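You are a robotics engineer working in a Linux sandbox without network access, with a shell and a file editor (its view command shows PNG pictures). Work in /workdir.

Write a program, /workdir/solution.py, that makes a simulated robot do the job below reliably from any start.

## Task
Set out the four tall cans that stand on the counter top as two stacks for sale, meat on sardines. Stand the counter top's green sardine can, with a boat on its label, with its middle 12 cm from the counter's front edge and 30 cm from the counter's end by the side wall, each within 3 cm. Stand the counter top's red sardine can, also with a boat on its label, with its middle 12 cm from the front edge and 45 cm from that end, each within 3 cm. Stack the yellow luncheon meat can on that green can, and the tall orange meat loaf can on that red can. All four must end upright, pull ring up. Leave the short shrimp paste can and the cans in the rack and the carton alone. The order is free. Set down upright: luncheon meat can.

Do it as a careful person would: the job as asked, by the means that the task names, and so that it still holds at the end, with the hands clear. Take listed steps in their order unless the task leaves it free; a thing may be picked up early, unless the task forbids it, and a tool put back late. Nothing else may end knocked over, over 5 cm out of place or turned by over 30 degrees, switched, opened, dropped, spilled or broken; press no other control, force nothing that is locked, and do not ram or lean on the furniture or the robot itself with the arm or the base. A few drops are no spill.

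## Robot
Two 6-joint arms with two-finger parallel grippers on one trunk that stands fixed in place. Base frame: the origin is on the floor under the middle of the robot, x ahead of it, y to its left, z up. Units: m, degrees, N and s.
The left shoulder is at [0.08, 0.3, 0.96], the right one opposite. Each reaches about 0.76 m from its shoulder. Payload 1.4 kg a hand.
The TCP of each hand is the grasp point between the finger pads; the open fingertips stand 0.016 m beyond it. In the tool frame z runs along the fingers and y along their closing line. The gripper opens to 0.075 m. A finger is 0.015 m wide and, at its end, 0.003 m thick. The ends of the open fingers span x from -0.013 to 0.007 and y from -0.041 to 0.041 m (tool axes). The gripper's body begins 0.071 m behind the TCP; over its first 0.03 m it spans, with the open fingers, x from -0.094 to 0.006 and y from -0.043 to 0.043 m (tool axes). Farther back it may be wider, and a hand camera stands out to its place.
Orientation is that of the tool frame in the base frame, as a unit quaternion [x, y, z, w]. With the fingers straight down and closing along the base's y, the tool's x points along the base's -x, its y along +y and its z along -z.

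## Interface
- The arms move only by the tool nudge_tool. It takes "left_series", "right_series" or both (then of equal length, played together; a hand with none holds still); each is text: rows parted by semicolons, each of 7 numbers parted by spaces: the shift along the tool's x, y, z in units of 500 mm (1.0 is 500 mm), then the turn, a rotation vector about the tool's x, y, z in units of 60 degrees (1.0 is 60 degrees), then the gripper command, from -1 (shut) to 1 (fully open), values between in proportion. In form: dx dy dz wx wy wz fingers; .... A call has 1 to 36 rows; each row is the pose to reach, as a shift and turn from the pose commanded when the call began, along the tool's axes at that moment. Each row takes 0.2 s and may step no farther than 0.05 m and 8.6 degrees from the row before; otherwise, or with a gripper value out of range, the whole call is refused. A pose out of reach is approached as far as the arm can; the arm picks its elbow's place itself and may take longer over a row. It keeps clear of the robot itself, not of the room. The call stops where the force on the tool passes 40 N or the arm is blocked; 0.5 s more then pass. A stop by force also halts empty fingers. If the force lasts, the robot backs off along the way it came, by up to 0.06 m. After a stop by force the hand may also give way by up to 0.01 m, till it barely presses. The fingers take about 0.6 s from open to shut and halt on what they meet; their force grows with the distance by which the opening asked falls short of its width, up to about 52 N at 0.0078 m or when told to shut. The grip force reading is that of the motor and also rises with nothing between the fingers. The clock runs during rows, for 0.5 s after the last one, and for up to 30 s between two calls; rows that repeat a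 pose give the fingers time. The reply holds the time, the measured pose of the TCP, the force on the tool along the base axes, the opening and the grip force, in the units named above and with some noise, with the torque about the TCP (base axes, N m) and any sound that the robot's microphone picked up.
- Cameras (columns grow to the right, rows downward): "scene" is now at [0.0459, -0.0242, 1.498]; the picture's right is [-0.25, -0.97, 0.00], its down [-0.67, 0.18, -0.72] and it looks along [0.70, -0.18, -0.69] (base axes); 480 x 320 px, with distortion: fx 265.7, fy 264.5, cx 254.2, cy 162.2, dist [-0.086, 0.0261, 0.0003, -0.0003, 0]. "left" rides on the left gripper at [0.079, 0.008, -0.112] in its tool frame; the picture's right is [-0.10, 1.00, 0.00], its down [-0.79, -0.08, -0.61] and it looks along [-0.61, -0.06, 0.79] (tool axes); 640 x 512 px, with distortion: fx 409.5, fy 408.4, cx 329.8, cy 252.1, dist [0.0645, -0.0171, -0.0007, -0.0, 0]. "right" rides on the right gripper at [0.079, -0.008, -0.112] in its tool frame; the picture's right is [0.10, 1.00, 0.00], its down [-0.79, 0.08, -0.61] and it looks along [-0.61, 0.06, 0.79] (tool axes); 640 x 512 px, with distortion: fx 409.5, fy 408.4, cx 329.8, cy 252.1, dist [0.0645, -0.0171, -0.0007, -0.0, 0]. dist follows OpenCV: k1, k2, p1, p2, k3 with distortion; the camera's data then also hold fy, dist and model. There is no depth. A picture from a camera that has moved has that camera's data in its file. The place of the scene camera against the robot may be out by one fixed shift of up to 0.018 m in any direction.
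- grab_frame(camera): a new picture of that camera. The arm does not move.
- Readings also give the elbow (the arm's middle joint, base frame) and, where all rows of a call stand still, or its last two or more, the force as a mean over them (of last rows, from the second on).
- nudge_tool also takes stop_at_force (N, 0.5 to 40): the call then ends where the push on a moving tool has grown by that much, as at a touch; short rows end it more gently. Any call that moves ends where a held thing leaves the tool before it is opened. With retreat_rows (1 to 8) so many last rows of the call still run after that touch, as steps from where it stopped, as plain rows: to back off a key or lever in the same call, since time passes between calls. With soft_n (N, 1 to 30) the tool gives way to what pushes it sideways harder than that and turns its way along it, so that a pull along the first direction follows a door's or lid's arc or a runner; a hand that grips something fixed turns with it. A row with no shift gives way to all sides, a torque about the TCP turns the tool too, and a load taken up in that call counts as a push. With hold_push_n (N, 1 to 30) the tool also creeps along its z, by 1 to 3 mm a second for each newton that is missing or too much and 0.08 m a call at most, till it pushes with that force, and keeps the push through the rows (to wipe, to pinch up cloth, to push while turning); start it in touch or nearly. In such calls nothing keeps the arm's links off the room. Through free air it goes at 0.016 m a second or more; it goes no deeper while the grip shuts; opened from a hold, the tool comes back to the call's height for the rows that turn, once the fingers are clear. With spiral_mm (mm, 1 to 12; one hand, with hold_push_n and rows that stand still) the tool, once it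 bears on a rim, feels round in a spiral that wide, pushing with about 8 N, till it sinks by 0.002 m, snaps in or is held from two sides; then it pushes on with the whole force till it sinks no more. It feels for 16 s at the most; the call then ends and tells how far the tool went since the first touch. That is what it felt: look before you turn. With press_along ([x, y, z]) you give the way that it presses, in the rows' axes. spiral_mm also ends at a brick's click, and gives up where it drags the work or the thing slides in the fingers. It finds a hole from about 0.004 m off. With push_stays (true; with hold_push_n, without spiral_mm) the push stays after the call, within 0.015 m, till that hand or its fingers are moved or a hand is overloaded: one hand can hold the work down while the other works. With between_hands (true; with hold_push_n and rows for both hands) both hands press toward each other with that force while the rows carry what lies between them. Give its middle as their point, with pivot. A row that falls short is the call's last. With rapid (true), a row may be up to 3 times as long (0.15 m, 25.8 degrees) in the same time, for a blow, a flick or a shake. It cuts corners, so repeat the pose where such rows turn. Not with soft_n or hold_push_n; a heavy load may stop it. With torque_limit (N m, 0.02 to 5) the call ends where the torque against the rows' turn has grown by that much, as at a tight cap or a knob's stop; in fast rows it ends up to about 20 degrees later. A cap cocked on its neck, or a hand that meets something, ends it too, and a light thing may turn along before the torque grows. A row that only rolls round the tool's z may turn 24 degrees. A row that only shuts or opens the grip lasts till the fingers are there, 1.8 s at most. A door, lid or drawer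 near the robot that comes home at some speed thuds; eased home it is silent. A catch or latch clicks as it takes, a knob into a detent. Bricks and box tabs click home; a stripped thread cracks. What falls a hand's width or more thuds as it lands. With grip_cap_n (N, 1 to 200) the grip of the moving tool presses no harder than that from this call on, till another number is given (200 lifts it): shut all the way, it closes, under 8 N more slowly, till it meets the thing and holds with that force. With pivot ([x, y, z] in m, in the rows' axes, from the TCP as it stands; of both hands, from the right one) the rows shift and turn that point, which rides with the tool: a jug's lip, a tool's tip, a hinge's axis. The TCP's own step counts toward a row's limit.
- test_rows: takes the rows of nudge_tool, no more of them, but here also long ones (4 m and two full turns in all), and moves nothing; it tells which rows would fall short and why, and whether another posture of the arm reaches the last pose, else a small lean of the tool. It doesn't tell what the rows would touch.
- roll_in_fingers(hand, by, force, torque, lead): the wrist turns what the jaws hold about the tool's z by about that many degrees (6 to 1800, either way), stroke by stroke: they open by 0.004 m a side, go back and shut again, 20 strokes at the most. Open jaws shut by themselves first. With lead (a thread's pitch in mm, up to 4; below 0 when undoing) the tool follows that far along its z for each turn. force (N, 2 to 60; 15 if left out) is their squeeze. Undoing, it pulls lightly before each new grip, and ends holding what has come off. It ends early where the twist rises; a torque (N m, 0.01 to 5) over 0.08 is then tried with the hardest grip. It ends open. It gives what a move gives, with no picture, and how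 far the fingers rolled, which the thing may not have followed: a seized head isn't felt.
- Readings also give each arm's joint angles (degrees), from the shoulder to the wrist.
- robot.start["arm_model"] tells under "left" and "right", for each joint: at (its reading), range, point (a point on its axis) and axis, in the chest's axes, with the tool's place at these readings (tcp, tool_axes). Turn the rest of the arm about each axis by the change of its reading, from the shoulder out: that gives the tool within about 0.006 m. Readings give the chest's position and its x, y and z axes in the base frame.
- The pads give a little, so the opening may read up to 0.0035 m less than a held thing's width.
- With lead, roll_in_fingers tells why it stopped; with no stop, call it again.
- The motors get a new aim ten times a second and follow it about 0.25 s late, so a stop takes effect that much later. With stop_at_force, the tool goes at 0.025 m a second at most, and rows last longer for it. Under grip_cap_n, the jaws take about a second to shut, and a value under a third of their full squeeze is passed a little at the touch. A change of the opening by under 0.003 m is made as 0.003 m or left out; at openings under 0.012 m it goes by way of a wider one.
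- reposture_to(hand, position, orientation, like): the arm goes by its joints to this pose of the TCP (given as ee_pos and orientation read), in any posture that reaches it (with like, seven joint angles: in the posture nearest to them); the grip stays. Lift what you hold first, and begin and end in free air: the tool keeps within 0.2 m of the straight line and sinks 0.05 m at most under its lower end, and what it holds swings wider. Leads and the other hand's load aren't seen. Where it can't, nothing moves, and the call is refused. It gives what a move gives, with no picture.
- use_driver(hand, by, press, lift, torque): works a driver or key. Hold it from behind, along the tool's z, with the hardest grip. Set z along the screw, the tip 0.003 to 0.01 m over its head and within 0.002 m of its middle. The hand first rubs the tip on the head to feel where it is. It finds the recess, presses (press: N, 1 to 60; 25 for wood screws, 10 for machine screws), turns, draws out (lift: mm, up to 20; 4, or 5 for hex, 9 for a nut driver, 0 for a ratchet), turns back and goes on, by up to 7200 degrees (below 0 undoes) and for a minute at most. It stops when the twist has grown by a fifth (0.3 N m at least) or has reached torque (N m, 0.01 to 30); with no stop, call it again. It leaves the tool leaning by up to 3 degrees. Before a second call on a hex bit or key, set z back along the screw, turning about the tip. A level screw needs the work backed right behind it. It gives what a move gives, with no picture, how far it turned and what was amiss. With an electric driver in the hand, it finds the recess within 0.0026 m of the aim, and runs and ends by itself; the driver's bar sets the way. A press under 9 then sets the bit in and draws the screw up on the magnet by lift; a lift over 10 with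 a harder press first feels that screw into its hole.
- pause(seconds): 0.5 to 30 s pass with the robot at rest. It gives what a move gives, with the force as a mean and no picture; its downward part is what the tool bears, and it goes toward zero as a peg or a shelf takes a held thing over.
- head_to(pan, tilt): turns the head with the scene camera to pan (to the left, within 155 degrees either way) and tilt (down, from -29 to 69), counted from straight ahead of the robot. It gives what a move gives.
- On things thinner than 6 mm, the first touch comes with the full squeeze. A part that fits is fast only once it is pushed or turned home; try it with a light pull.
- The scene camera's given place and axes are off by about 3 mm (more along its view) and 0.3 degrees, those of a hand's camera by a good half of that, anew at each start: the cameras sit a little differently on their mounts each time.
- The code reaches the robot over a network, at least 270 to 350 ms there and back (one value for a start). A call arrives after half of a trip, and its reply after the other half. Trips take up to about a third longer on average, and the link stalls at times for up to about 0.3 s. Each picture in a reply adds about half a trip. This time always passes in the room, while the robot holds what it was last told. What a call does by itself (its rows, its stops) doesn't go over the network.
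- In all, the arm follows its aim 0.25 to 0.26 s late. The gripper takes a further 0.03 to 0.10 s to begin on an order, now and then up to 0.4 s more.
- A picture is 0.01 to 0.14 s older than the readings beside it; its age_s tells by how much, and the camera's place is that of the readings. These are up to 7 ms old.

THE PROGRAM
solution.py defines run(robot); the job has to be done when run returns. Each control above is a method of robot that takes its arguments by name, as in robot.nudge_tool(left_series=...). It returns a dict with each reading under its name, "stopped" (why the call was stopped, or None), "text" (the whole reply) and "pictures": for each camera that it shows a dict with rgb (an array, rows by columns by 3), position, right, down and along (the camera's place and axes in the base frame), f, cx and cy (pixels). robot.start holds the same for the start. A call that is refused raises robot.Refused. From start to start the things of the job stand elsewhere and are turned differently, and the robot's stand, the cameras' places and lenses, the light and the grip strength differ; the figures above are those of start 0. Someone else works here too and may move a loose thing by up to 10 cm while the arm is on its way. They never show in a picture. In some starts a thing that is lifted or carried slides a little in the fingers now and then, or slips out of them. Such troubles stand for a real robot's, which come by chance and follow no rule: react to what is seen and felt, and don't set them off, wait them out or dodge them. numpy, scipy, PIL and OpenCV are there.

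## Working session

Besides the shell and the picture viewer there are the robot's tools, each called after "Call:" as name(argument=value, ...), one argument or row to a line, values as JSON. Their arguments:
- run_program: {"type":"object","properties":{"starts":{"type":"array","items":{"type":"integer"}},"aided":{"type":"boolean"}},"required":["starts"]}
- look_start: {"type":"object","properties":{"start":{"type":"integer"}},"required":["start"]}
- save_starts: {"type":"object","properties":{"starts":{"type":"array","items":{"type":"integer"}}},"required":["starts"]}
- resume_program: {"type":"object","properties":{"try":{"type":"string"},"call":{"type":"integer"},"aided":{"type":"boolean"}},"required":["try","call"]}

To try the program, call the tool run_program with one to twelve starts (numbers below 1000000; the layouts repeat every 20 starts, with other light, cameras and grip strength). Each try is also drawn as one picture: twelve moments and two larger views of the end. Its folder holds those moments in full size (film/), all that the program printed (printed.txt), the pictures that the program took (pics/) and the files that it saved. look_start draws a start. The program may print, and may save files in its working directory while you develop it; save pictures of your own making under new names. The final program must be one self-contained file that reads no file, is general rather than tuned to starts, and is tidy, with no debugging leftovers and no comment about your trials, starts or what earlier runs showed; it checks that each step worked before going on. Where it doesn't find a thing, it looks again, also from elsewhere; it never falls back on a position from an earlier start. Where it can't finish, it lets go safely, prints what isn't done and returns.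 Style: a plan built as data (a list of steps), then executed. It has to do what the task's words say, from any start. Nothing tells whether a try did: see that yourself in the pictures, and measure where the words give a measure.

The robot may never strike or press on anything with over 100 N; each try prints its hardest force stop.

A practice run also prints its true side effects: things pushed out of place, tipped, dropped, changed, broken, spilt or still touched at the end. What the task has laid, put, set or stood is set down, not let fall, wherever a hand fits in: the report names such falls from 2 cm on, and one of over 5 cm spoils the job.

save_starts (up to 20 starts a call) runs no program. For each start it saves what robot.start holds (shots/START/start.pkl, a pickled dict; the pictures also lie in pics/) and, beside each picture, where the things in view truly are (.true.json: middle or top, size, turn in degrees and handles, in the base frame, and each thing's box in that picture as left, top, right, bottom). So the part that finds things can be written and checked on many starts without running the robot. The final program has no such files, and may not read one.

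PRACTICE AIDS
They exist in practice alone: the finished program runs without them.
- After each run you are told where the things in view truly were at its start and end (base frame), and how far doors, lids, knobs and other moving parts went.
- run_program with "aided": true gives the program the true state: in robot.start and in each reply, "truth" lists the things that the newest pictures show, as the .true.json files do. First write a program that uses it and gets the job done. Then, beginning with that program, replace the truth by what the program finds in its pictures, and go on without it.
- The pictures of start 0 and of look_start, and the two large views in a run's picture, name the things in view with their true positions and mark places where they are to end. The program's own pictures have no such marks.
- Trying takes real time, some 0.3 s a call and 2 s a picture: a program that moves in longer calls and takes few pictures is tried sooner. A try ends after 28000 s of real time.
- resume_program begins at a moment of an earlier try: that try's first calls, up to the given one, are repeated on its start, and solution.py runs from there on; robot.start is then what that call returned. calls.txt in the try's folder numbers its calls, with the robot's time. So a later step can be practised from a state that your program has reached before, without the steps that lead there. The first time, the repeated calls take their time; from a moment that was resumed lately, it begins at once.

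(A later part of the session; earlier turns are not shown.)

```bash
cd /workdir; cat src/e_job.py; cat my/dbg.py; cat my/build.sh
```

```text
# ---------------------------------------------------------------- the job

MOST_MOVES = 20
HEAD_POSES = [(-14, 46), (-5, 50), (-22, 52), (3, 44), (-10, 38)]
LOOKOUTS = [(0.30, 30), (0.10, 5)]  # how far out a hand goes to look for a can, and how far it turns inward
LEAST_MATCH = {"green": 0.6, "red": 0.78, "yellow": 0.7, "orange": 0.9}


class Job:
    def __init__(self, robot):
        self.robot = robot
        readings = dict(robot.start)
        self.hands = [Hand(robot, side, readings) for side in ("left", "right")]
        self.counter = self.scene = None
        self.cans = {}          # where each can was last seen or set down
        self.found = set()      # those that a camera saw in the last survey
        self.rough = set()      # those whose place only a hand's camera has told
        self.carried = None

    # ---- finding things

    def look_at_scene(self):
        self.scene = SceneView(self.robot.grab_frame(camera="scene")["pictures"]["scene"])

    def find_counter(self):
        """Turn the head until two pictures agree on the counter's corner."""
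        earlier = []
        for pan, tilt in HEAD_POSES:
            self.robot.head_to(pan=pan, tilt=tilt)
            self.look_at_scene()
            counter = self.scene.find_counter()
            if counter and any(np.linalg.norm(counter.corner - corner) < 0.015 for corner in earlier):
                self.counter = counter
                return
            earlier += [counter.corner] if counter else []
        raise Trouble("the counter's corner was not found")

    def glance(self, names, least_change=0.0):
        """Note where the scene camera sees these cans now, and tell which of them it sees."""
        self.look_at_scene()
        seen = set()
        for name in names:
            ranked = []
            for can, quality in self.scene.search(self.scene.like(name), self.counter):
                supported = can.foot[2] < COUNTER_Z + HEIGHT / 2 or any(
                    apart(can, self.cans[other].above) < RADIUS for other in self.cans.keys() - {name})
                unmoved = name in self.cans and apart(can, self.cans[name]) < 0.015
                quality += 0.12 * unmoved - 0.05 * (not can.upright)
                if supported and quality > LEAST_MATCH[name]:
                    ranked.append((quality, can))
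            if ranked:
                can = max(ranked, key=lambda match: match[0])[1]
                if name not in self.cans or apart(can, self.cans[name]) >= least_change:
                    self.cans[name] = can
                    self.rough.discard(name)
                seen.add(name)
        return seen

    def find_short_can(self):
        """The shrimp paste can has the colour of the meat loaf can, and is only to be kept clear of."""
        colour = self.scene.like("orange")
        self.scene.paint(colour, self.cans["orange"].centre + lattice(*[[-0.03, 0.03]] * 2, [-0.045, 0.045]), 0)
        can, quality = self.scene.search(colour, self.counter, SHORT_HEIGHT, (-0.024, 0.006))[0]
        if quality > 0.9:
            self.cans["short"] = can

    def missing(self):
        return [name for name in NAMES if name not in self.found]

    def look_with_hand(self, hand, outward, turn):
        self.travel(hand, Pose(np.array([0.30, outward * hand.outward, 1.11]), tool_frame(-turn * hand.outward, 41)))
        view = hand.view()
        for name in self.missing():
            can = view.search(name, self.counter)
            if can:
                self.found.add(name)
                if name not in self.cans or apart(can, self.cans[name]) > 0.035:
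                    self.cans[name] = can
                    self.rough.add(name)
        self.travel(hand, self.park_pose(hand))

    def survey(self):
        """Find the cans; look for a hidden one again, and then with the hands."""
        self.found = self.glance(NAMES)
        if "orange" in self.found:
            self.find_short_can()
        if self.missing():
            self.found |= self.glance(self.missing())
        for outward, turn in LOOKOUTS:
            for hand in self.hands:
                if self.missing():
                    self.look_with_hand(hand, outward, turn)

    def sidings(self):
        """Those places for a can to wait at which the scene camera last saw bare."""
        places = [self.counter.place(*spot) for spot in SIDINGS]
        ring = RADIUS * heading(np.arange(0, 360, 30))
        return [place for place in places
                if self.scene.read(self.scene.bare, self.scene.project(place.foot + ring)).mean() > 0.6]

    # ---- getting about

    def other(self, hand):
        return self.hands[1 - self.hands.index(hand)]

    def obstacles(self, hand):
        return [self.counter, self.other(hand).obstacle(), *self.cans.values()]

    @staticmethod
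    def room(hand, poses, obstacles, held=None):
        """The hand's least distance from the obstacles at each pose; -1 out of reach."""
        centres, radii, reached = hand.shape(poses, held)
        gaps = np.min([(thing.distance(centres) - radii).min(-1) for thing in obstacles], axis=0)
        return np.where(reached, gaps, -1)

    def roomiest(self, hand, paths, count):
        """Which of so many joined paths is short and has room to spare; a held can stays low, and off the edge."""
        room = self.room(hand, paths, self.obstacles(hand), hand.held).reshape(count, -1)[:, 1:]
        tcps = paths.tcp.reshape(count, -1, 3)
        toll = 1 + 40 * np.maximum(1 - room / AMPLE_ROOM, 0) ** 2
        if hand.held:
            toll += 8 * (tcps[:, 1:, 2] - tcps[..., 2].min()) + 4 * ramp(self.counter.measure(tcps[:, 1:])[0], 0.09, 0.03)
        best = np.argmin(toll.mean(-1) * np.linalg.norm(np.diff(tcps, axis=1), axis=-1).sum(-1))
        return best, room[best].min() >= min(0, room[best, 0])

    def travel(self, hand, goal):
        start = hand.pose()
        ends = np.array([start.tcp, goal.tcp])
        low, high = np.sort(ends[:, 2])
        ways = [[]] + [np.c_[ends[:, :2], [z, z]] for z in (low, high, high + 0.05, high + 0.10, high + 0.15)]
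        ways += [np.c_[[ends[:, :2].mean(0) + offset] * 2, ends[:, 2]]
                 for offset in lattice(*[np.linspace(-0.12, 0.12, 7)] * 2)]
        best, clear = self.roomiest(hand, joined([route(start, goal, vias, count=30) for vias in ways]), len(ways))
        if not clear:
            raise Trouble(f"the {hand.side} hand has no clear way")
        hand.follow(route(start, goal, ways[best], step=0.018 if hand.held else 0.028))

    def back_off(self, hand):
        """Leave a can that stands between the fingers, backward or upward."""
        pose = hand.pose()
        ways = [route(pose, end, count=9) for end in (pose.back(0.11), pose.shifted(0.11 * UP))]
        hand.follow(ways[self.roomiest(hand, joined(ways), len(ways))[0]])

    # ---- handling

    def sight(self, hand, name, doubt):
        """Find the can with the hand's camera, and correct the hand's place by it."""
        can = self.cans[name]
        seen = hand.view().locate(name, can, doubt)
        if seen is None:
            del self.cans[name]
            raise Trouble(f"the {hand.side} hand's camera does not see the {NAMES[name]}")
        if name in self.rough:
            can = self.cans[name] = resting(seen)
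        elif apart(seen, can) > 0.016:
            self.glance([name], 0.008)
            if self.cans[name] is not can or apart(seen, can) > 3.5 * doubt:
                raise Trouble(f"the {NAMES[name]} has moved")
        hand.correct(seen, can, CAMERA_AXIS)

    def check_grip(self, hand):
        """Make sure that the can is between the fingers, and see how it sits there."""
        if not hand.grips:
            raise Trouble(f"the {NAMES[self.carried]} is not in the fingers")
        pose, view = hand.pose(), hand.view()
        seen = view.locate_held(self.carried, pose.carry(hand.held))
        if seen:
            hand.held = pose.relative(seen)
        return view

    def take(self, hand, name, grip, turn):
        def target():
            return holding(grip, self.cans[name], turn)

        self.travel(hand, target().back(LOOKS[0]))
        self.sight(hand, name, 0.016)
        for distance in LOOKS[1:]:
            hand.go(target().back(distance))
            self.sight(hand, name, 0.006)
        hand.settle(target().back(LOOKS[-1]), 0.004)
        hand.go(target(), step=0.012)
        hand.settle(target(), 0.004)
        if not hand.view().shows(name, self.cans[name]):
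            raise Trouble(f"the {NAMES[name]} has moved")
        hand.set_fingers(-1)
        can, self.carried = self.cans.pop(name), name
        hand.held = hand.pose().relative(can)
        self.check_grip(hand)
        hand.correct(hand.pose().carry(hand.held), can, CLOSING_AXIS)
        hand.proven_shift = hand.shift
        self.glance(NAMES.keys() - {name}, 0.015)
        hand.go(hand.pose().shifted(HOVER * UP), step=0.008)

    def placing(self, hand, goal):
        """The best pose for a hand to set its can down at the goal; the can may lean a little if it has to."""
        for lean in (0, 3, -3, 6, -6):
            grip = Can(hand.held.centre, Rotation.from_rotvec(lean * CLOSING_AXIS, degrees=True).apply(hand.held.axis))
            effort, turn = Lanes(hand, grip, goal).easiest(self.obstacles(hand))
            if effort < HOPELESS and not crowded(self.cans.values(), goal):
                return holding(grip, goal, turn)
        raise Trouble("there is no room where the can is to go")

    def watching_post(self, watcher, base, hovering):
        """A pose from which the free hand's camera sees the stack, well aside of the other hand."""
        stack = self.cans[base].centre
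        azimuths = np.arange(-80, 81, 5.0)
        poses = Pose(stack - 0.13 * heading(azimuths) + 0.085 * UP, tool_frame(azimuths, 52))
        centres, radii, _ = self.other(watcher).shape(joined([hovering.back(d) for d in (0, 0.06, 0.12)]))
        holder = Balls(centres.reshape(-1, 3), np.tile(radii, len(centres)))
        room = self.room(watcher, poses, [*self.obstacles(watcher), holder])
        sight_lines = np.linspace(stack, stack - 0.27 * heading(azimuths), 20)
        clear = np.min([can.distance(sight_lines).min(0) for name, can in self.cans.items() if name != base], axis=0)
        aside = watcher.outward * (np.degrees(np.arctan2(hovering.tool[1, 2], hovering.tool[0, 2])) - azimuths)
        merit = np.minimum(room, 0.04) + np.minimum(clear, 0.04) - 0.0003 * np.abs(aside - 70)
        if room.max() < 0.015:
            raise Trouble(f"the {watcher.side} hand has no place to watch from")
        return poses[np.argmax(np.where(room < 0.015, -np.inf, merit))]

    def misplacement(self, hand, base):
        """How far the held can is from where the hand takes it to be, judged against the can under it.

        Each camera judges well across its line of sight only; the two hands look from different sides.
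        """
        own, under = self.check_grip(hand), self.cans[base]
        believed, watching = hand.pose().carry(hand.held), self.other(hand).view()
        seen_under = watching.locate(base, under, 0.016)
        if seen_under is None:
            raise Trouble(f"the {NAMES[base]} is not seen from the side")
        lean = Rotation.from_rotvec(np.cross(under.axis, seen_under.axis))
        expected = Can(seen_under.top + lean.apply(believed.centre - under.top), lean.apply(believed.axis))
        seen = watching.locate(self.carried, expected, 0.005, FOOT, swing=2)
        if seen is None:
            raise Trouble(f"the {NAMES[self.carried]} is not seen over the {NAMES[base]}")
        sight, error = unit(seen.foot - watching.position), seen.foot - expected.foot
        weight = np.eye(3) - 0.98 * np.outer(sight, sight)
        pull, weight = weight @ error, weight + 0.03 * np.eye(3)
        own.hide(believed)
        rim = own.locate_rim(Can(under.centre - np.linalg.solve(weight, pull), UP))
        if rim:
            side = unit(np.cross(UP, rim.centre - own.position))
            pull, weight = pull + side * (side @ (under.centre - rim.centre)), weight + np.outer(side, side)
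        return np.linalg.solve(weight, pull)

    def stack(self, hand, base, pose):
        """Line the held can up with the base and bring it down rim on rim; a few millimetres off, it would lean."""
        goal, descents = self.cans[base].above, 0
        for attempt in range(12):
            hand.shift = hand.shift + self.misplacement(hand, base)
            if swung(pose, hand.held):
                raise Trouble(f"the {NAMES[self.carried]} has swung in the fingers")
            off = hand.pose().tcp - seated(hand.pose(), hand.held, goal).tcp
            aside, gap = np.linalg.norm(off[:2]) - 0.0002 * attempt, off[2]
            if descents and aside < 0.0035 and (gap < 0.002 or descents == 3):
                return
            if aside < (0.0035 if descents else 0.0025) and gap < 2 * CLOSE:
                hand.go(seated(pose, hand.held, goal).shifted(-(0.001 + 0.0025 * descents) * UP), free=False)
                descents += 1
                continue
            if gap < CLOSE / 2:
                hand.go(hand.pose().shifted((CLOSE - gap) * UP), free=False)
            hand.settle(seated(pose, hand.held, goal).shifted(CLOSE * UP))
            descents = 0
        raise Trouble(f"the {NAMES[self.carried]} could not be lined up with the {NAMES[base]}")

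    def let_go(self, hand):
        if hand.held:
            self.cans[self.carried] = resting(hand.pose().carry(hand.held))
        hand.release()
        self.back_off(hand)

    def put(self, hand, goal, base=None):
        self.check_grip(hand)
        if base and apart(goal, self.cans[base].above) > 0.01:
            raise Trouble(f"the {NAMES[base]} has moved")
        if base and hand.held.centre @ hand.held.axis < -0.03:
            raise Trouble(f"the {NAMES[self.carried]} has slid too far down in the fingers")
        for _ in range(3):
            pose = self.placing(hand, goal)
            if base:
                self.travel(self.other(hand), self.watching_post(self.other(hand), base, pose.shifted(HOVER * UP)))
                self.check_grip(hand)
            self.travel(hand, seated(pose, hand.held, goal).shifted(HOVER * UP))
            self.check_grip(hand)
            if not swung(pose, hand.held):
                break
        if base:
            self.stack(hand, base, pose)
        else:
            hand.lower(seated(pose, hand.held, goal))
        self.let_go(hand)

    def make(self, move):
        self.take(move.hand, move.can, move.grip, move.turn)
        self.put(move.hand, move.goal, move.base)

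    # ---- before and after a move

    @staticmethod
    def park_pose(hand):
        return Pose(np.array([0.30, 0.34 * hand.outward, 1.12]), tool_frame(-5 * hand.outward, 55))

    def raise_hands(self):
        for hand in self.hands:
            start = hand.pose()
            if start.tcp[2] < 0.98:
                hand.go(start.shifted((1.0 - start.tcp[2]) * UP), step=0.025)
            hand.go(self.park_pose(hand), step=0.02)

    def abandon(self, hand):
        """Set the held can down where it is, else at a siding, else on whatever is under it."""
        hand.go(hand.pose().shifted(0.012 * UP), free=False)
        self.check_grip(hand)
        here = standing(hand.pose().carry(hand.held).centre)
        for goal in [here, *sorted(self.sidings(), key=lambda siding: apart(siding, here))]:
            if hand.grips and self.counter.measure(goal.centre)[0] > 0.05 and not crowded(self.cans.values(), goal):
                self.attempt("set the can down there", self.put, hand, goal)
        if hand.grips:
            here = standing(hand.pose().carry(hand.held).centre)
            hand.lower(seated(hand.pose(), hand.held, here.above if crowded(self.cans.values(), here) else here))

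    def park(self, hand):
        """Let go of what the hand still holds, and clear the counter."""
        if hand.grips:
            self.attempt("set the can down again", self.abandon, hand)
        if hand.fingers < 0:
            self.let_go(hand)
        elif any(can.distance(hand.pose().tcp) < 0.04 for can in self.cans.values()):
            self.back_off(hand)
        if np.linalg.norm(hand.pose().tcp - self.park_pose(hand).tcp) > 0.06:
            self.travel(hand, self.park_pose(hand))
        hand.shift = hand.proven_shift

    def attempt(self, purpose, action, *arguments):
        """Whether the action went through."""
        try:
            action(*arguments)
            return True
        except (Trouble, self.robot.Refused) as trouble:
            print(f"Could not {purpose}: {trouble}.")
            return False

    def withdraw(self):
        """Park both hands; the one that has no can goes first, to make room."""
        for hand in sorted(self.hands, key=lambda hand: hand.fingers < 0):
            any(self.attempt(f"park the {hand.side} hand", self.park, hand) for _ in range(3))

    def execute(self, plan, left):
        """Make moves until all steps hold; left keeps those that do not."""
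        self.raise_hands()
        self.find_counter()
        failed = []
        for made in range(MOST_MOVES + 1):
            self.attempt("look everywhere", self.survey)
            left[:] = [step for step in plan if not (step.concerns() <= self.found and step.holds(self.counter, self.cans))]
            steps = [step for step in plan if step.concerns() <= self.cans.keys()]
            _, move = Planner(steps, self.counter, self.hands, failed).easiest_way(self.cans, self.sidings())
            if move is None or made == MOST_MOVES:
                return
            if not self.attempt(f"move the {NAMES[move.can]}", self.make, move):
                failed.append(move)
            self.withdraw()


def run(robot):
    job, left = Job(robot), list(PLAN)
    job.attempt("go on", job.execute, PLAN, left)
    for step in left:
        print(f"Not done: {step}.")
    if not left:
        print("Both stacks stand.")


# ---- development wrapper (not part of the final program)
import pickle as _pk, traceback as _tb, copy as _cp
_LOG = []
_run = run
MOST_MOVES = 10
def _pr(*a):
    open('trace.txt', 'a').write(' '.join(map(str, a)) + '\n')
def _mm(v): return np.round(np.asarray(v) * 1000, 1).tolist()
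class _Spy:
    def __init__(s, r):
        s.r = r; s.start = r.start; s.Refused = r.Refused; s.true = {}; s.tilt = {}; s.t = 0; s.held = None; s.corner = None
        s.upd(r.start)
    def upd(s, rep):
        s.t = rep.get('time_s', s.t)
        T = rep.get('truth') or []
        boats = sorted([t for t in T if t['name'].startswith('boat')], key=lambda t: t['centre'][1])
        for t in T:
            n = t['name']
            if n == 'counter top': s.corner = np.array(t['top']) - [0.282, 0.618, 0]
            if n.startswith('boat'):
                if 'green' not in s.true or 'red' not in s.true:
                    if len(boats) < 2: continue
                    k = 'green' if t is boats[0] else 'red'
                else:
                    k = min(('green', 'red'), key=lambda k: np.linalg.norm(s.true[k] - t['centre']))
                    if s.held in ('green', 'red') and np.linalg.norm(s.true[k] - t['centre']) > 0.004: k = s.held
            elif n.startswith('lunch'): k = 'yellow'
            elif n.startswith('meat'): k = 'orange'
            else: continue
            if k in s.true and k != s.held and (np.linalg.norm(s.true[k] - t['centre']) > 0.003 or abs(s.tilt[k] - t['tilt']) > 3):
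                _say('   TRUE moved', k, _mm(s.true[k]), '->', _mm(t['centre']), t['tilt'])
            s.true[k] = np.array(t['centre']); s.tilt[k] = t['tilt']
    def __getattr__(s, name):
        f = getattr(s.r, name)
        def call(**kw):
            rep = f(**kw); s.upd(rep)
            _LOG.append((name, kw, {k: v for k, v in rep.items() if k != 'pictures'}))
            return rep
        return call
_S = [None]
def _say(*a):
    _pr('%.0fs' % (_S[0].t if _S[0] else 0), *a); print('%.0fs' % (_S[0].t if _S[0] else 0), *a)
_fit = HandView.fit
def _fit2(self, name, expected, *a):
    r = _fit(self, name, expected, *a); S = _S[0]
    can, ql, qe = self.last
    _LOG.append(('fit', dict(picture=self.picture, tcp=self.tcp, tool=self.tool, opening=2 * self.half_opening, name=name, expected=(expected.centre, expected.axis), args=a[:3], part=(a[3].span, a[3].ends) if len(a) > 3 else None,
                             body=self.body > 0.5, found=(can.centre, can.axis), q=(ql, qe), true=_cp.deepcopy(S.true), tilt=dict(S.tilt), t=S.t, ok=r is not None), None))
    _pr('  fit', name, 'OK' if r else 'NONE', 'd', _mm(can.centre - expected.centre), 'tilt', np.round(np.degrees(can.axis[:2]), 1).tolist(), 'q %.2f %.2f' % (ql, qe), 'vs true', _mm(can.centre - S.true[name]) if name in S.true else '', S.tilt.get(name))
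    return r
HandView.fit = _fit2
_follow = Hand.follow
def _follow2(self, path, free=True):
    p0 = self.pose()
    try: _follow(self, path, free)
    finally:
        p = self.pose()
        _pr('%.0fs' % _S[0].t, self.side, 'move', _mm(path.tcp[-1] - p0.tcp), 'err', _mm(p.tcp - path.tcp[-1]), np.round(Rotation.from_matrix(p.tool @ path.tool[-1].T).as_rotvec(degrees=True), 1).tolist(), 'shift', _mm(self.shift), 'op', self.opening, '' if free else 'NF')
Hand.follow = _follow2
_rim = HandView.locate_rim
def _rim2(self, expected):
    r = _rim(self, expected); S = _S[0]
    _LOG.append(('rim', dict(picture=self.picture, tcp=self.tcp, tool=self.tool, opening=2 * self.half_opening, expected=(expected.centre, expected.axis), body=self.body > 0.5, found=r and (r.centre, r.axis), true=_cp.deepcopy(S.true), t=S.t), None))
    _pr('  rim', _mm(r.centre - expected.centre) if r else 'NONE')
    return r
HandView.locate_rim = _rim2
_glance = Job.glance
def _glance2(self, names, least=0.0):
    before = dict(self.cans); seen = _glance(self, names, least); S = _S[0]
    _LOG.append(('scene', dict(names=list(names), least=least, counter=(self.counter.corner, self.counter.inward, self.counter.lengthwise), before={k: (c.centre, c.axis) for k, c in before.items()}, picture=self.scene.picture, true=_cp.deepcopy(S.true), tilt=dict(S.tilt), corner=S.corner, t=S.t), None))
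    _pr('GLANCE', least, 'unseen', set(names) - seen, {k: (_mm(self.counter.measure(c.centre)), int(1000 * c.centre[2])) for k, c in self.cans.items() if c is not before.get(k)})
    return seen
Job.glance = _glance2
_take = Job.take
def _take2(self, hand, name, grip, azimuth, *a):
    _pr('TAKE', name, hand.side, 'az', azimuth, 'pitch', round(np.degrees(np.arctan2(-grip.axis[0], -grip.axis[2]))))
    _take(self, hand, name, grip, azimuth, *a)
Job.take = _take2
_mis = Job.misplacement
def _mis2(self, hand, base):
    e = _mis(self, hand, base); S = _S[0]; c = hand.pose().carry(hand.held); u = self.cans[base]
    if S.true: _pr('  MIS', _mm(e), 'foot off', _mm(c.foot + e - u.top), 'centre off', _mm(c.centre + e - u.top - UP * HEIGHT / 2), 'true', _mm(S.true[self.carried] - S.true[base] - UP * HEIGHT), S.tilt[self.carried])
    else: _pr('  MIS', _mm(e), 'foot off', _mm(c.foot + e - u.top))
    return e
Job.misplacement = _mis2
_att = Job.attempt
def _att2(self, purpose, action, *a):
    def act(*a):
        try: action(*a)
        except Trouble as t: _pr('TROUBLE', purpose, t); raise
    return _att(self, purpose, act, *a)
Job.attempt = _att2
_setf = Hand.set_fingers
def _setf2(self, c):
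    S = _S[0]
    if c < 0 and S.true: S.held = min(S.true, key=lambda k: np.linalg.norm(S.true[k] - self.read_pose().tcp))
    b = S.true.get(S.held); bt = S.tilt.get(S.held)
    _setf(self, c)
    if S.held: _pr('FINGERS', c, S.held, _mm(b), bt, '->', _mm(S.true[S.held]), S.tilt[S.held], 'op', self.opening, 'twist', np.round(Rotation.from_matrix(self.twist).as_rotvec(degrees=True), 1).tolist())
    if c > 0: S.held = None
Hand.set_fingers = _setf2
def run(robot):
    S = _S[0] = _Spy(robot)
    try: _run(S)
    except Exception: print(_tb.format_exc()[-900:])
    finally:
        if S.corner is not None and len(S.true) == 4:
            T = S.true
            print('END t %.0f green' % S.t, _mm((T['green'] - S.corner - [0.12, 0.30, 0])[:2]), 'red', _mm((T['red'] - S.corner - [0.12, 0.45, 0])[:2]), 'y-g', _mm(T['yellow'] - T['green']), 'o-r', _mm(T['orange'] - T['red']), list(S.tilt.values()))
        _pk.dump(_LOG, open('log.pkl', 'wb'))
cd /workdir; cat src/[a-z]_*.py > my/sol.py
if [ "$1" = dbg ]; then cat my/sol.py my/dbg.py > solution.py; fi
if [ "$1" = final ]; then cp my/sol.py solution.py; fi
```

```bash
cd /workdir; ls runs; for s in 20 21 34 36 25 19; do echo "== $s"; grep -E "TAKE|TROUBLE|TRUE|FINGERS|GLANCE 0.0 " runs/010_start$s/trace.txt | cut -c1-230; done
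```

```text
002_start1
003_start1
004_start4
005_start0
005_start10
005_start2
005_start3
005_start5
005_start7
005_start8
005_start9
006_start0
006_start1
006_start4
006_start6
007_start0
007_start1
007_start4
007_start6
008_start0
008_start1
008_start4
008_start6
009_start1
009_start11
009_start12
009_start14
009_start16
009_start18
010_start13
010_start17
010_start19
010_start20
010_start21
010_start25
010_start34
010_start36
== 20
GLANCE 0.0 unseen set() {'green': ([215.6, 198.9], 963), 'red': ([237.7, 523.7], 963), 'yellow': ([255.2, 313.9], 963), 'orange': ([227.9, 444.6], 963)}
TAKE orange right az 45.0 pitch 62
FINGERS -1 orange [614.0, 74.0, 964.0] 0 -> [613.0, 75.0, 964.0] 0 op 0.0524 twist [-1.3, -0.0, 1.7]
FINGERS 1 orange [508.0, -64.0, 965.0] 3 -> [510.0, -63.0, 964.0] 0 op 0.0749 twist [-1.3, 1.6, 1.7]
GLANCE 0.0 unseen set() {'green': ([215.6, 199.2], 963), 'red': ([237.7, 523.7], 963), 'yellow': ([254.9, 313.1], 963), 'orange': ([123.9, 305.5], 963)}
TAKE red left az -30.0 pitch 55
FINGERS -1 red [623.0, 152.0, 964.0] 0 -> [623.0, 152.0, 964.0] 0 op 0.0517 twist [0.3, 0.0, -0.4]
FINGERS 1 red [511.0, 76.0, 964.0] 1 -> [512.0, 76.0, 964.0] 0 op 0.0749 twist [0.3, 0.2, -0.4]
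GLANCE 0.0 unseen set() {'green': ([215.6, 199.2], 963), 'yellow': ([254.5, 313.1], 963), 'orange': ([123.9, 305.5], 963), 'red': ([125.8, 446.5], 963)}
TAKE orange left az -30.0 pitch 55
FINGERS -1 orange [510.0, -63.0, 964.0] 0 -> [511.0, -61.0, 964.0] 0 op 0.0521 twist [-0.1, 0.2, 0.2]
TROUBLE move the meat loaf can the right hand has no place to watch from
FINGERS 1 orange [518.0, -62.0, 964.0] 1 -> [518.0, -63.0, 964.0] 0 op 0.0749 twist [-0.1, 0.9, 0.2]
GLANCE 0.0 unseen set() {'green': ([215.6, 199.2], 963), 'yellow': ([255.2, 313.5], 963), 'red': ([124.6, 446.5], 963), 'orange': ([131.1, 305.9], 963)}
TAKE orange right az 30.0 pitch 55
FINGERS -1 orange [518.0, -63.0, 964.0] 0 -> [518.0, -63.0, 964.0] 0 op 0.0521 twist [-0.9, 1.6, 1.1]
FINGERS 1 orange [512.0, 77.0, 1052.0] 1 -> [512.0, 77.0, 1051.0] 0 op 0.0749 twist [-0.9, 1.2, 1.1]
GLANCE 0.0 unseen set() {'green': ([215.6, 198.9], 963), 'yellow': ([255.2, 313.5], 963), 'red': ([132.5, 448.4], 963), 'orange': ([125.0, 447.2], 1051)}
TAKE green right az 30.0 pitch 55
FINGERS -1 green [601.0, -169.0, 964.0] 0 -> [601.0, -169.0, 964.0] 0 op 0.0521 twist [-1.3, 1.2, 1.6]
FINGERS 1 green [509.0, -65.0, 965.0] 3 -> [512.0, -64.0, 964.0] 0 op 0.0749 twist [-1.3, 0.9, 1.7]
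GLANCE 0.0 unseen set() {'yellow': ([255.2, 313.5], 963), 'red': ([132.5, 448.4], 963), 'orange': ([125.0, 447.2], 1051), 'green': ([128.0, 305.5], 963)}
TAKE yellow right az 52.5 pitch 55
FINGERS -1 yellow [640.0, -57.0, 964.0] 0 -> [641.0, -57.0, 964.0] 0 op 0.0528 twist [-1.6, 0.9, 2.1]
TROUBLE move the luncheon meat can the right hand stopped: stopped in row 9 (right hand): the held thing left the tool; the commanded pose is now the measured one
FINGERS 1 yellow [618.0, -63.0, 964.0] 0 -> [618.0, -63.0, 964.0] 0 op 0.0749 twist [-1.6, 0.7, 2.1]
GLANCE 0.0 unseen set() {'red': ([133.2, 448.4], 963), 'orange': ([125.0, 447.2], 1051), 'green': ([128.0, 305.5], 963), 'yellow': ([233.5, 307.0], 963)}
TAKE yellow right az 67.5 pitch 68
FINGERS -1 yellow [618.0, -63.0, 964.0] 0 -> [618.0, -63.0, 964.0] 0 op 0.0524 twist [-2.4, 0.7, 3.1]
FINGERS 1 yellow [512.0, -63.0, 1053.0] 1 -> [512.0, -64.0, 1051.0] 0 op 0.0749 twist [-2.4, 1.5, 3.1]
GLANCE 0.0 unseen set() {'red': ([132.5, 448.4], 963), 'orange': ([125.0, 447.2], 1051), 'green': ([129.9, 305.1], 963), 'yellow': ([124.6, 305.1], 1051)}
== 21
GLANCE 0.0 unseen set() {'green': ([185.1, 233.9], 963), 'red': ([192.4, 528.4], 963), 'yellow': ([245.4, 321.9], 963), 'orange': ([223.2, 434.2], 963)}
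TAKE orange right az 30.0 pitch 55
FINGERS -1 orange [560.0, 111.0, 964.0] 0 -> [561.0, 112.0, 964.0] 0 op 0.0519 twist [-0.4, 0.0, 0.5]
FINGERS 1 orange [462.0, -20.0, 965.0] 2 -> [463.0, -19.0, 964.0] 0 op 0.0749 twist [-0.4, -0.1, 0.5]
GLANCE 0.0 unseen set() {'green': ([185.9, 233.9], 963), 'red': ([192.4, 528.4], 963), 'yellow': ([245.0, 321.5], 963), 'orange': ([129.5, 302.5], 963)}
TAKE red left az -30.0 pitch 55
FINGERS -1 red [528.0, 203.0, 964.0] 0 -> [528.0, 203.0, 964.0] 0 op 0.0515 twist [1.0, -0.0, -1.3]
FINGERS 1 red [461.0, 125.0, 965.0] 2 -> [462.0, 126.0, 964.0] 0 op 0.0749 twist [1.0, 2.5, -1.3]
GLANCE 0.0 unseen set() {'green': ([185.5, 234.3], 963), 'yellow': ([245.0, 321.5], 963), 'orange': ([129.5, 302.5], 963), 'red': ([124.5, 449.1], 963)}
TAKE orange left az -30.0 pitch 55
FINGERS -1 orange [463.0, -19.0, 964.0] 0 -> [463.0, -20.0, 964.0] 0 op 0.0515 twist [-0.6, 2.5, 0.9]
TROUBLE move the meat loaf can the right hand has no place to watch from
FINGERS 1 orange [469.0, -24.0, 964.0] 2 -> [470.0, -25.0, 964.0] 0 op 0.0749 twist [-0.6, 3.0, 0.9]
GLANCE 0.0 unseen set() {'green': ([186.2, 233.9], 963), 'yellow': ([245.4, 321.9], 963), 'red': ([124.1, 449.5], 963), 'orange': ([136.7, 296.0], 963)}
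TAKE orange left az -45.0 pitch 55
208s    TRUE moved orange [470.0, -25.0, 964.0] -> [446.0, -115.0, 964.0] 0
TROUBLE move the meat loaf can the left hand's camera does not see the meat loaf can
GLANCE 0.0 unseen set() {'green': ([185.9, 233.1], 963), 'yellow': ([245.0, 321.5], 963), 'red': ([124.1, 449.5], 963), 'orange': ([109.4, 205.0], 963)}
TAKE orange right az 30.0 pitch 55
FINGERS -1 orange [446.0, -115.0, 964.0] 0 -> [445.0, -114.0, 964.0] 0 op 0.0519 twist [-0.5, -0.1, 0.6]
FINGERS 1 orange [462.0, 126.0, 1051.0] 1 -> [462.0, 126.0, 1051.0] 0 op 0.0749 twist [-0.5, -0.4, 0.6]
GLANCE 0.0 unseen set() {'green': ([184.7, 233.1], 963), 'yellow': ([245.4, 321.9], 963), 'red': ([124.6, 449.9], 963), 'orange': ([127.2, 449.9], 1051)}
TAKE green right az 30.0 pitch 55
FINGERS -1 green [520.0, -86.0, 964.0] 0 -> [520.0, -85.0, 964.0] 0 op 0.0523 twist [-0.4, -0.4, 0.5]
FINGERS 1 green [453.0, -14.0, 964.0] 1 -> [453.0, -14.0, 964.0] 0 op 0.0745 twist [-0.4, -0.1, 0.5]
GLANCE 0.0 unseen set() {'yellow': ([243.0, 321.5], 963), 'red': ([124.6, 449.9], 963), 'orange': ([127.2, 450.2], 1051), 'green': ([118.1, 308.1], 963)}
TAKE yellow right az 67.5 pitch 55
FINGERS -1 yellow [580.0, 0.0, 964.0] 0 -> [579.0, 0.0, 964.0] 0 op 0.0519 twist [-0.1, -0.1, 0.1]
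FINGERS 1 yellow [452.0, -14.0, 1052.0] 2 -> [453.0, -13.0, 1051.0] 0 op 0.0745 twist [-0.1, 0.3, 0.1]
GLANCE 0.0 unseen set() {'red': ([124.6, 449.9], 963), 'orange': ([126.9, 450.2], 1051), 'green': ([117.4, 307.4], 963), 'yellow': ([118.5, 307.7], 1051)}
== 34
GLANCE 0.0 unseen set() {'green': ([191.6, 203.7], 963), 'red': ([214.9, 531.9], 963), 'yellow': ([240.0, 304.4], 963), 'orange': ([224.8, 437.4], 963)}
TAKE orange right az 30.0 pitch 55
FINGERS -1 orange [561.0, 68.0, 964.0] 0 -> [562.0, 68.0, 964.0] 0 op 0.052 twist [-0.2, 0.0, 0.3]
FINGERS 1 orange [461.0, -69.0, 965.0] 2 -> [462.0, -68.0, 964.0] 0 op 0.0749 twist [-0.2, -1.3, 0.3]
GLANCE 0.0 unseen set() {'green': ([192.0, 203.9], 963), 'red': ([214.9, 531.9], 963), 'yellow': ([239.6, 304.4], 963), 'orange': ([126.1, 300.9], 963)}
TAKE red left az -30.0 pitch 55
79s    TRUE moved red [551.0, 162.0, 964.0] -> [583.0, 100.0, 964.0] 0
TROUBLE move the red sardine can the left hand's camera does not see the red sardine can
GLANCE 0.0 unseen set() {'green': ([192.0, 203.9], 963), 'yellow': ([239.2, 304.7], 963), 'orange': ([126.1, 300.9], 963), 'red': ([246.1, 468.6], 963)}
TAKE red left az -45.0 pitch 55
FINGERS -1 red [583.0, 100.0, 964.0] 0 -> [585.0, 101.0, 964.0] 0 op 0.0525 twist [1.6, -0.0, -2.0]
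FINGERS 1 red [464.0, 82.0, 966.0] 4 -> [468.0, 84.0, 964.0] 0 op 0.0746 twist [1.6, 2.5, -2.0]
GLANCE 0.0 unseen set() {'green': ([191.6, 203.9], 963), 'yellow': ([239.2, 304.7], 963), 'orange': ([126.1, 300.9], 963), 'red': ([130.4, 452.6], 963)}
TAKE orange left az -30.0 pitch 55
FINGERS -1 orange [462.0, -68.0, 964.0] 0 -> [463.0, -67.0, 964.0] 0 op 0.0528 twist [-1.1, 2.5, 1.7]
TROUBLE move the meat loaf can the right hand has no place to watch from
FINGERS 1 orange [466.0, -68.0, 964.0] 2 -> [466.0, -69.0, 964.0] 0 op 0.0746 twist [-1.1, 4.0, 1.7]
GLANCE 0.0 unseen set() {'green': ([192.0, 203.9], 963), 'yellow': ([239.2, 304.7], 963), 'red': ([130.4, 452.6], 963), 'orange': ([129.5, 300.5], 963)}
TAKE orange right az 30.0 pitch 55
FINGERS -1 orange [466.0, -69.0, 964.0] 0 -> [467.0, -69.0, 964.0] 0 op 0.0523 twist [-0.2, -1.3, 0.2]
TROUBLE move the meat loaf can the right hand stopped: stopped in row 6 (right hand): the held thing left the tool; the commanded pose is now the measured one
FINGERS 1 orange [525.0, -17.0, 947.0] 90 -> [525.0, -17.0, 947.0] 90 op 0.0749 twist [-0.2, -1.4, 0.2]
GLANCE 0.0 unseen set() {'green': ([192.4, 203.8], 963), 'yellow': ([239.2, 304.7], 963), 'red': ([130.4, 452.6], 963), 'orange': ([187.8, 349.0], 947)}
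TAKE green right az 30.0 pitch 55
FINGERS -1 green [529.0, -162.0, 964.0] 0 -> [529.0, -162.0, 964.0] 0 op 0.052 twist [-0.1, -1.4, 0.2]
FINGERS 1 green [461.0, -62.0, 964.0] 1 -> [462.0, -62.0, 964.0] 0 op 0.0749 twist [-0.1, -1.3, 0.2]
GLANCE 0.0 unseen set() {'yellow': ([238.9, 304.4], 963), 'red': ([130.8, 452.6], 963), 'orange': ([189.6, 349.0], 947), 'green': ([129.5, 309.8], 963)}
== 36
GLANCE 0.0 unseen set() {'green': ([198.1, 235.0], 963), 'red': ([213.7, 525.4], 963), 'yellow': ([238.9, 315.4], 963), 'orange': ([224.0, 435.7], 963)}
TAKE orange right az 30.0 pitch 55
28s    TRUE moved orange [614.0, 21.0, 964.0] -> [664.0, -7.0, 964.0] 0
28s    TRUE moved orange [664.0, -7.0, 964.0] -> [669.0, -10.0, 964.0] 0
TROUBLE move the meat loaf can the right hand's camera does not see the meat loaf can
GLANCE 0.0 unseen set() {'green': ([197.8, 235.4], 963), 'red': ([213.7, 525.4], 963), 'yellow': ([239.7, 315.4], 963), 'orange': ([276.8, 404.6], 963)}
TAKE green right az 30.0 pitch 55
FINGERS -1 green [588.0, -181.0, 964.0] 0 -> [587.0, -179.0, 964.0] 0 op 0.0524 twist [-1.5, -0.0, 2.0]
FINGERS 1 green [516.0, -114.0, 964.0] 1 -> [516.0, -114.0, 964.0] 0 op 0.0744 twist [-1.5, 1.2, 2.0]
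GLANCE 0.0 unseen set() {'red': ([213.7, 525.4], 963), 'yellow': ([240.4, 315.4], 963), 'orange': ([276.8, 404.6], 963), 'green': ([131.0, 301.0], 963)}
TAKE red left az -30.0 pitch 55
FINGERS -1 red [603.0, 111.0, 964.0] 0 -> [604.0, 113.0, 964.0] 0 op 0.0527 twist [-0.8, 0.0, 1.0]
FINGERS 1 red [515.0, 26.0, 967.0] 6 -> [516.0, 21.0, 964.0] 0 op 0.0747 twist [-0.8, -4.1, 1.1]
GLANCE 0.0 unseen set() {'yellow': ([239.7, 315.4], 963), 'orange': ([278.5, 404.3], 963), 'green': ([127.6, 301.8], 963), 'red': ([127.2, 436.3], 963)}
TAKE yellow right az 67.5 pitch 62
FINGERS -1 yellow [630.0, -100.0, 964.0] 0 -> [629.0, -99.0, 964.0] 0 op 0.0521 twist [-2.7, 1.2, 3.5]
FINGERS 1 yellow [514.0, -112.0, 1052.0] 1 -> [514.0, -113.0, 1051.0] 0 op 0.0747 twist [-2.7, 1.8, 3.4]
GLANCE 0.0 unseen set() {'orange': ([278.5, 404.3], 963), 'green': ([132.5, 300.6], 963), 'red': ([127.2, 436.3], 963), 'yellow': ([122.2, 303.2], 1051)}
TAKE yellow right az 30.0 pitch 55
FINGERS -1 yellow [514.0, -113.0, 1051.0] 0 -> [514.0, -112.0, 1051.0] 0 op 0.0524 twist [-1.2, 1.8, 1.4]
FINGERS 1 yellow [497.0, -202.0, 964.0] 2 -> [498.0, -201.0, 964.0] 0 op 0.075 twist [-1.2, 1.9, 1.4]
GLANCE 0.0 unseen set() {'orange': ([278.5, 404.3], 963), 'green': ([126.5, 301.8], 963), 'red': ([127.2, 436.3], 963), 'yellow': ([107.0, 214.9], 963)}
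TAKE orange right az 15.0 pitch 62
FINGERS -1 orange [669.0, -10.0, 964.0] 0 -> [669.0, -9.0, 964.0] 0 op 0.0521 twist [-0.8, 1.9, 0.9]
TROUBLE move the meat loaf can the right hand stopped: stopped in row 11 (right hand): the held thing left the tool; the commanded pose is now the measured one
FINGERS 1 orange [630.0, -3.0, 964.0] 0 -> [630.0, -3.0, 964.0] 0 op 0.075 twist [-0.8, 2.2, 0.9]
GLANCE 0.0 unseen {'orange'} {'green': ([126.5, 301.8], 963), 'red': ([127.6, 436.6], 963), 'yellow': ([107.0, 215.2], 963)}
GLANCE 0.0 unseen {'orange'} {}
TAKE orange right az 75.0 pitch 68
FINGERS -1 orange [630.0, -3.0, 964.0] 0 -> [629.0, -2.0, 964.0] 1 op 0.0521 twist [-3.1, 2.3, 4.0]
TROUBLE move the meat loaf can the right hand stopped: stopped in row 5 (right hand): the held thing left the tool; the commanded pose is now the measured one
FINGERS 1 orange [632.0, 3.0, 964.0] 0 -> [632.0, 3.0, 964.0] 0 op 0.075 twist [-3.1, 1.8, 4.0]
GLANCE 0.0 unseen {'orange'} {'green': ([126.5, 301.8], 963), 'red': ([128.0, 436.3], 963), 'yellow': ([107.0, 214.9], 963)}
GLANCE 0.0 unseen {'orange'} {}
TAKE yellow right az 30.0 pitch 55
FINGERS -1 yellow [498.0, -201.0, 964.0] 0 -> [498.0, -200.0, 964.0] 0 op 0.0515 twist [-1.5, 1.8, 1.9]
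FINGERS 1 yellow [587.0, -279.0, 964.0] 1 -> [588.0, -279.0, 964.0] 0 op 0.0744 twist [-1.5, 1.6, 1.9]
GLANCE 0.0 unseen {'orange'} {'green': ([126.5, 301.8], 963), 'red': ([128.3, 436.2], 963), 'yellow': ([197.0, 137.1], 963)}
GLANCE 0.0 unseen {'orange'} {}
TAKE green right az 30.0 pitch 55
FINGERS -1 green [516.0, -114.0, 964.0] 0 -> [515.0, -112.0, 964.0] 0 op 0.0524 twist [-0.8, 1.6, 1.0]
FINGERS 1 green [513.0, -278.0, 964.0] 1 -> [513.0, -278.0, 964.0] 0 op 0.075 twist [-0.9, 2.6, 1.0]
GLANCE 0.0 unseen {'orange'} {'red': ([128.3, 436.2], 963), 'yellow': ([197.0, 137.1], 963), 'green': ([123.5, 138.3], 963)}
GLANCE 0.0 unseen {'orange'} {}
TAKE orange right az 52.5 pitch 55
FINGERS -1 orange [632.0, 3.0, 964.0] 0 -> [631.0, 4.0, 964.0] 0 op 0.0521 twist [-1.8, 2.6, 2.3]
FINGERS 1 orange [518.0, 21.0, 1052.0] 2 -> [519.0, 20.0, 1051.0] 0 op 0.0747 twist [-1.8, 2.9, 2.3]
GLANCE 0.0 unseen set() {'red': ([128.4, 437.0], 963), 'yellow': ([197.4, 137.1], 963), 'green': ([123.5, 138.3], 963), 'orange': ([129.5, 435.7], 1051)}
== 25
GLANCE 0.0 unseen set() {'green': ([208.4, 233.1], 963), 'red': ([208.9, 556.3], 963), 'yellow': ([229.0, 331.0], 963), 'orange': ([223.6, 450.3], 963)}
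TAKE orange right az 22.5 pitch 55
FINGERS -1 orange [563.0, 82.0, 964.0] 0 -> [563.0, 83.0, 964.0] 0 op 0.0516 twist [-0.4, -0.0, 0.6]
FINGERS 1 orange [464.0, -235.0, 965.0] 2 -> [466.0, -235.0, 964.0] 0 op 0.0745 twist [-0.4, 0.1, 0.6]
GLANCE 0.0 unseen set() {'green': ([208.4, 233.5], 963), 'red': ([209.2, 556.3], 963), 'yellow': ([229.4, 330.6], 963), 'orange': ([125.8, 131.8], 963)}
TAKE green right az 15.0 pitch 47
FINGERS -1 green [548.0, -133.0, 964.0] 0 -> [548.0, -133.0, 964.0] 0 op 0.051 twist [-0.4, 0.1, 0.5]
FINGERS 1 green [462.0, -64.0, 964.0] 1 -> [463.0, -64.0, 964.0] 0 op 0.0751 twist [-0.4, -0.4, 0.5]
GLANCE 0.0 unseen set() {'red': ([208.9, 556.3], 963), 'yellow': ([229.0, 330.3], 963), 'orange': ([125.8, 131.8], 963), 'green': ([125.4, 302.9], 963)}
TAKE red left az -30.0 pitch 55
FINGERS -1 red [548.0, 188.0, 964.0] 0 -> [548.0, 188.0, 964.0] 0 op 0.0522 twist [-1.2, 0.0, 1.5]
FINGERS 1 red [462.0, 73.0, 965.0] 4 -> [463.0, 72.0, 964.0] 0 op 0.0751 twist [-1.1, -1.6, 1.5]
GLANCE 0.0 unseen set() {'yellow': ([228.6, 330.3], 963), 'orange': ([126.1, 131.8], 963), 'green': ([125.4, 302.9], 963), 'red': ([123.1, 440.0], 963)}
TAKE yellow left az -75.0 pitch 62
FINGERS -1 yellow [568.0, -37.0, 964.0] 0 -> [568.0, -37.0, 964.0] 0 op 0.0519 twist [-1.9, -1.6, 2.4]
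TROUBLE move the luncheon meat can the luncheon meat can could not be lined up with the green sardine can
FINGERS 1 yellow [443.0, -161.0, 966.0] 6 -> [445.0, -165.0, 964.0] 0 op 0.0748 twist [-1.9, -1.3, 2.4]
GLANCE 0.0 unseen set() {'orange': ([125.8, 131.8], 963), 'green': ([124.6, 302.9], 963), 'red': ([122.7, 439.6], 963), 'yellow': ([106.3, 201.5], 963)}
TAKE orange right az 60.0 pitch 47
391s    TRUE moved orange [466.0, -235.0, 964.0] -> [480.0, -320.0, 964.0] 0
TROUBLE move the meat loaf can the right hand's camera does not see the meat loaf can
GLANCE 0.0 unseen set() {'green': ([124.6, 302.9], 963), 'red': ([123.1, 440.0], 963), 'yellow': ([105.5, 201.9], 963), 'orange': ([139.4, 46.5], 963)}
TAKE yellow right az 30.0 pitch 55
FINGERS -1 yellow [445.0, -165.0, 964.0] 0 -> [445.0, -164.0, 964.0] 0 op 0.0513 twist [-0.6, -0.4, 0.8]
FINGERS 1 yellow [465.0, -63.0, 1051.0] 0 -> [465.0, -63.0, 1051.0] 0 op 0.0751 twist [-0.6, -0.1, 0.8]
GLANCE 0.0 unseen set() {'green': ([125.7, 302.1], 963), 'red': ([123.0, 440.0], 963), 'orange': ([139.0, 46.1], 963), 'yellow': ([125.0, 303.3], 1051)}
TAKE orange right az 30.0 pitch 55
FINGERS -1 orange [480.0, -320.0, 964.0] 0 -> [479.0, -319.0, 964.0] 0 op 0.0516 twist [-0.8, -0.1, 1.0]
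FINGERS 1 orange [462.0, 74.0, 1052.0] 2 -> [462.0, 73.0, 1051.0] 0 op 0.0745 twist [-0.8, -0.5, 1.0]
GLANCE 0.0 unseen set() {'green': ([125.4, 302.5], 963), 'red': ([130.6, 441.1], 963), 'yellow': ([125.0, 303.3], 1051), 'orange': ([121.5, 440.7], 1051)}
== 19
GLANCE 0.0 unseen set() {'green': ([233.9, 217.5], 963), 'red': ([211.0, 539.0], 963), 'yellow': ([253.4, 298.2], 963), 'orange': ([260.1, 434.6], 963)}
TAKE red left az -30.0 pitch 55
FINGERS -1 red [500.0, 170.0, 964.0] 0 -> [501.0, 171.0, 964.0] 0 op 0.0526 twist [-3.5, 0.0, 4.5]
FINGERS 1 red [413.0, 78.0, 965.0] 3 -> [416.0, 76.0, 964.0] 0 op 0.0746 twist [-3.5, -0.2, 4.6]
GLANCE 0.0 unseen set() {'green': ([233.9, 217.5], 963), 'yellow': ([253.4, 298.2], 963), 'orange': ([260.1, 435.0], 963), 'red': ([126.5, 444.5], 963)}
TAKE green right az 45.0 pitch 55
FINGERS -1 green [522.0, -149.0, 964.0] 0 -> [523.0, -149.0, 964.0] 0 op 0.0522 twist [1.9, 0.0, -2.4]
FINGERS 1 green [412.0, -65.0, 966.0] 4 -> [414.0, -63.0, 964.0] 0 op 0.075 twist [1.9, -0.2, -2.4]
GLANCE 0.0 unseen set() {'yellow': ([253.4, 298.6], 963), 'orange': ([260.1, 435.0], 963), 'red': ([126.5, 444.5], 963), 'green': ([125.0, 304.0], 963)}
TAKE yellow right az 60.0 pitch 55
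FINGERS -1 yellow [543.0, -69.0, 964.0] 0 -> [544.0, -69.0, 964.0] 0 op 0.051 twist [2.3, -0.2, -2.9]
FINGERS 1 yellow [415.0, -64.0, 1052.0] 3 -> [416.0, -62.0, 1051.0] 0 op 0.075 twist [2.3, 0.3, -2.9]
GLANCE 0.0 unseen set() {'orange': ([260.5, 435.0], 963), 'red': ([126.5, 444.5], 963), 'green': ([126.1, 304.0], 963), 'yellow': ([125.8, 304.4], 1051)}
TAKE orange left az -60.0 pitch 55
FINGERS -1 orange [549.0, 67.0, 964.0] 0 -> [552.0, 68.0, 964.0] 0 op 0.0522 twist [-3.6, -0.2, 4.7]
TROUBLE move the meat loaf can the meat loaf can is not seen over the red sardine can
FINGERS 1 orange [394.0, 174.0, 966.0] 5 -> [398.0, 172.0, 964.0] 0 op 0.075 twist [-3.6, -0.1, 4.6]
GLANCE 0.0 unseen set() {'red': ([126.5, 444.5], 963), 'green': ([126.1, 304.0], 963), 'yellow': ([125.8, 304.4], 1051), 'orange': ([108.6, 541.0], 963)}
TAKE orange left az -30.0 pitch 55
FINGERS -1 orange [398.0, 172.0, 964.0] 0 -> [399.0, 174.0, 964.0] 0 op 0.0526 twist [-3.5, -0.1, 4.6]
FINGERS 1 orange [418.0, 76.0, 1051.0] 0 -> [418.0, 75.0, 1051.0] 0 op 0.075 twist [-3.4, -2.1, 4.6]
GLANCE 0.0 unseen set() {'red': ([126.9, 444.9], 963), 'green': ([126.1, 304.0], 963), 'yellow': ([125.8, 304.7], 1051), 'orange': ([127.2, 443.8], 1051)}
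```

View /workdir/start0/pics/000_scene.png

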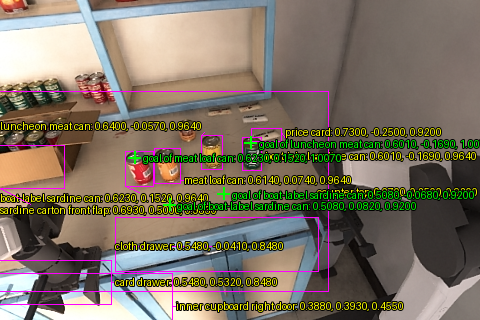

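```bash
cd /workdir; ls runs/010_start34 runs/010_start34/film; cat runs/010_start34/printed.txt; grep -n -B12 -A3 "left the tool" runs/010_start34/trace.txt | cut -c1-200 | head -60; tail -5 runs/010_start34/calls.txt | cut -c1-200; ls runs/010_start34/pics | tail -30
```

```text
runs/010_start34:
calls.txt
film
film.png
log.pkl
pics
printed.txt
solution.py
trace.txt

runs/010_start34/film:
00_0s.png
01_12s.png
02_39s.png
03_63s.png
04_83s.png
05_101s.png
06_123s.png
07_152s.png
08_195s.png
09_236s.png
10_283s.png
11_327s.png
79s    TRUE moved red [551.0, 162.0, 964.0] -> [583.0, 100.0, 964.0] 0
Could not move the red sardine can: the left hand's camera does not see the red sardine can.
Could not move the meat loaf can: the right hand has no place to watch from.
Could not move the meat loaf can: the right hand stopped: stopped in row 6 (right hand): the held thing left the tool; the commanded pose is now the measured one.
Not done: stack the luncheon meat can on the green sardine can.
Not done: stack the meat loaf can on the red sardine can.
END t 326 green [4.0, 6.0] red [10.0, 2.0] y-g [116.0, -1.0, 0.0] o-r [57.0, -101.0, -17.0] [0, 0, 0, 90]
109-  fit orange OK d [-2.1, 0.4, 0.4] tilt [0.3, 1.0] q 0.94 0.33 vs true [-1.2, 10.7, 0.1] 0
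110-229s right move [21.5, 13.7, -13.5] err [1.0, -0.1, 2.2] [0.2, -0.4, 0.0] shift [-6.0, 10.1, 2.3] op 0.0749 
111-  fit orange OK d [0.5, 0.7, 0.4] tilt [0.8, 0.5] q 0.90 0.33 vs true [1.3, 11.0, 0.2] 0
112-233s right move [30.6, 18.8, -20.1] err [-1.6, -0.5, -1.2] [-0.0, 0.2, 0.0] shift [-6.4, 9.4, 1.8] op 0.0749 
113-FINGERS -1 orange [466.0, -69.0, 964.0] 0 -> [467.0, -69.0, 964.0] 0 op 0.0523 twist [-0.2, -1.3, 0.2]
114-  fit orange OK d [0.6, -0.7, -0.0] tilt [0.2, 0.0] q 0.85 0.32 vs true [0.2, 10.0, -0.3] 0
115-GLANCE 0.015 unseen {'yellow', 'green'} {}
116-243s right move [0.0, 0.0, 24.0] err [2.3, 2.0, 1.3] [0.1, -0.6, -0.2] shift [-6.8, 9.7, 1.9] op 0.052 
117-  fit orange OK d [0.2, -1.2, -23.9] tilt [-1.1, -0.7] q 0.91 0.35 vs true [0.9, 9.9, 1.2] 0
118-250s left move [86.6, -147.2, -70.2] err [1.2, 1.0, 1.8] [-0.2, -0.6, 0.5] shift [9.2, 17.5, -19.4] op 0.0746 
119-  fit orange OK d [0.9, -1.1, 0.1] tilt [-1.5, -0.8] q 0.91 0.35 vs true [1.0, 10.1, 1.8] 0
120-256s right move [-0.6, 150.5, 109.6] err [4.5, -148.9, 1.9] [1.7, -3.1, -0.1] shift [-6.8, 9.7, 1.9] op 0.0 
121:TROUBLE move the meat loaf can the right hand stopped: stopped in row 6 (right hand): the held thing left the tool; the commanded pose is now the measured one
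122-259s left move [-85.8, 145.6, 69.1] err [-4.9, -0.0, 0.2] [0.2, 0.2, 0.6] shift [9.2, 17.5, -19.4] op 0.0746 
123-FINGERS 1 orange [525.0, -17.0, 947.0] 90 -> [525.0, -17.0, 947.0] 90 op 0.0749 twist [-0.2, -1.4, 0.2]
124-264s right move [0.0, 0.0, 110.0] err [-1.1, -0.6, 0.7] [-0.1, 0.1, 0.1] shift [-6.8, 9.7, 1.9] op 0.0749 
148 317.5 s nudge_tool
149 319.5 s nudge_tool
150 322.3 s nudge_tool
151 325.9 s nudge_tool
152 326.3 s grab_frame
137_right.json
137_right.png
138_scene.json
138_scene.png
140_right.json
140_right.png
142_right.json
142_right.png
149_scene.json
149_scene.png
151_right.json
151_right.png
153_right.json
153_right.png
156_right.json
156_right.png
158_right.json
158_right.png
160_right.json
160_right.png
162_right.json
162_right.png
163_scene.json
163_scene.png
165_right.json
165_right.png
167_right.json
167_right.png
178_scene.json
178_scene.png
```

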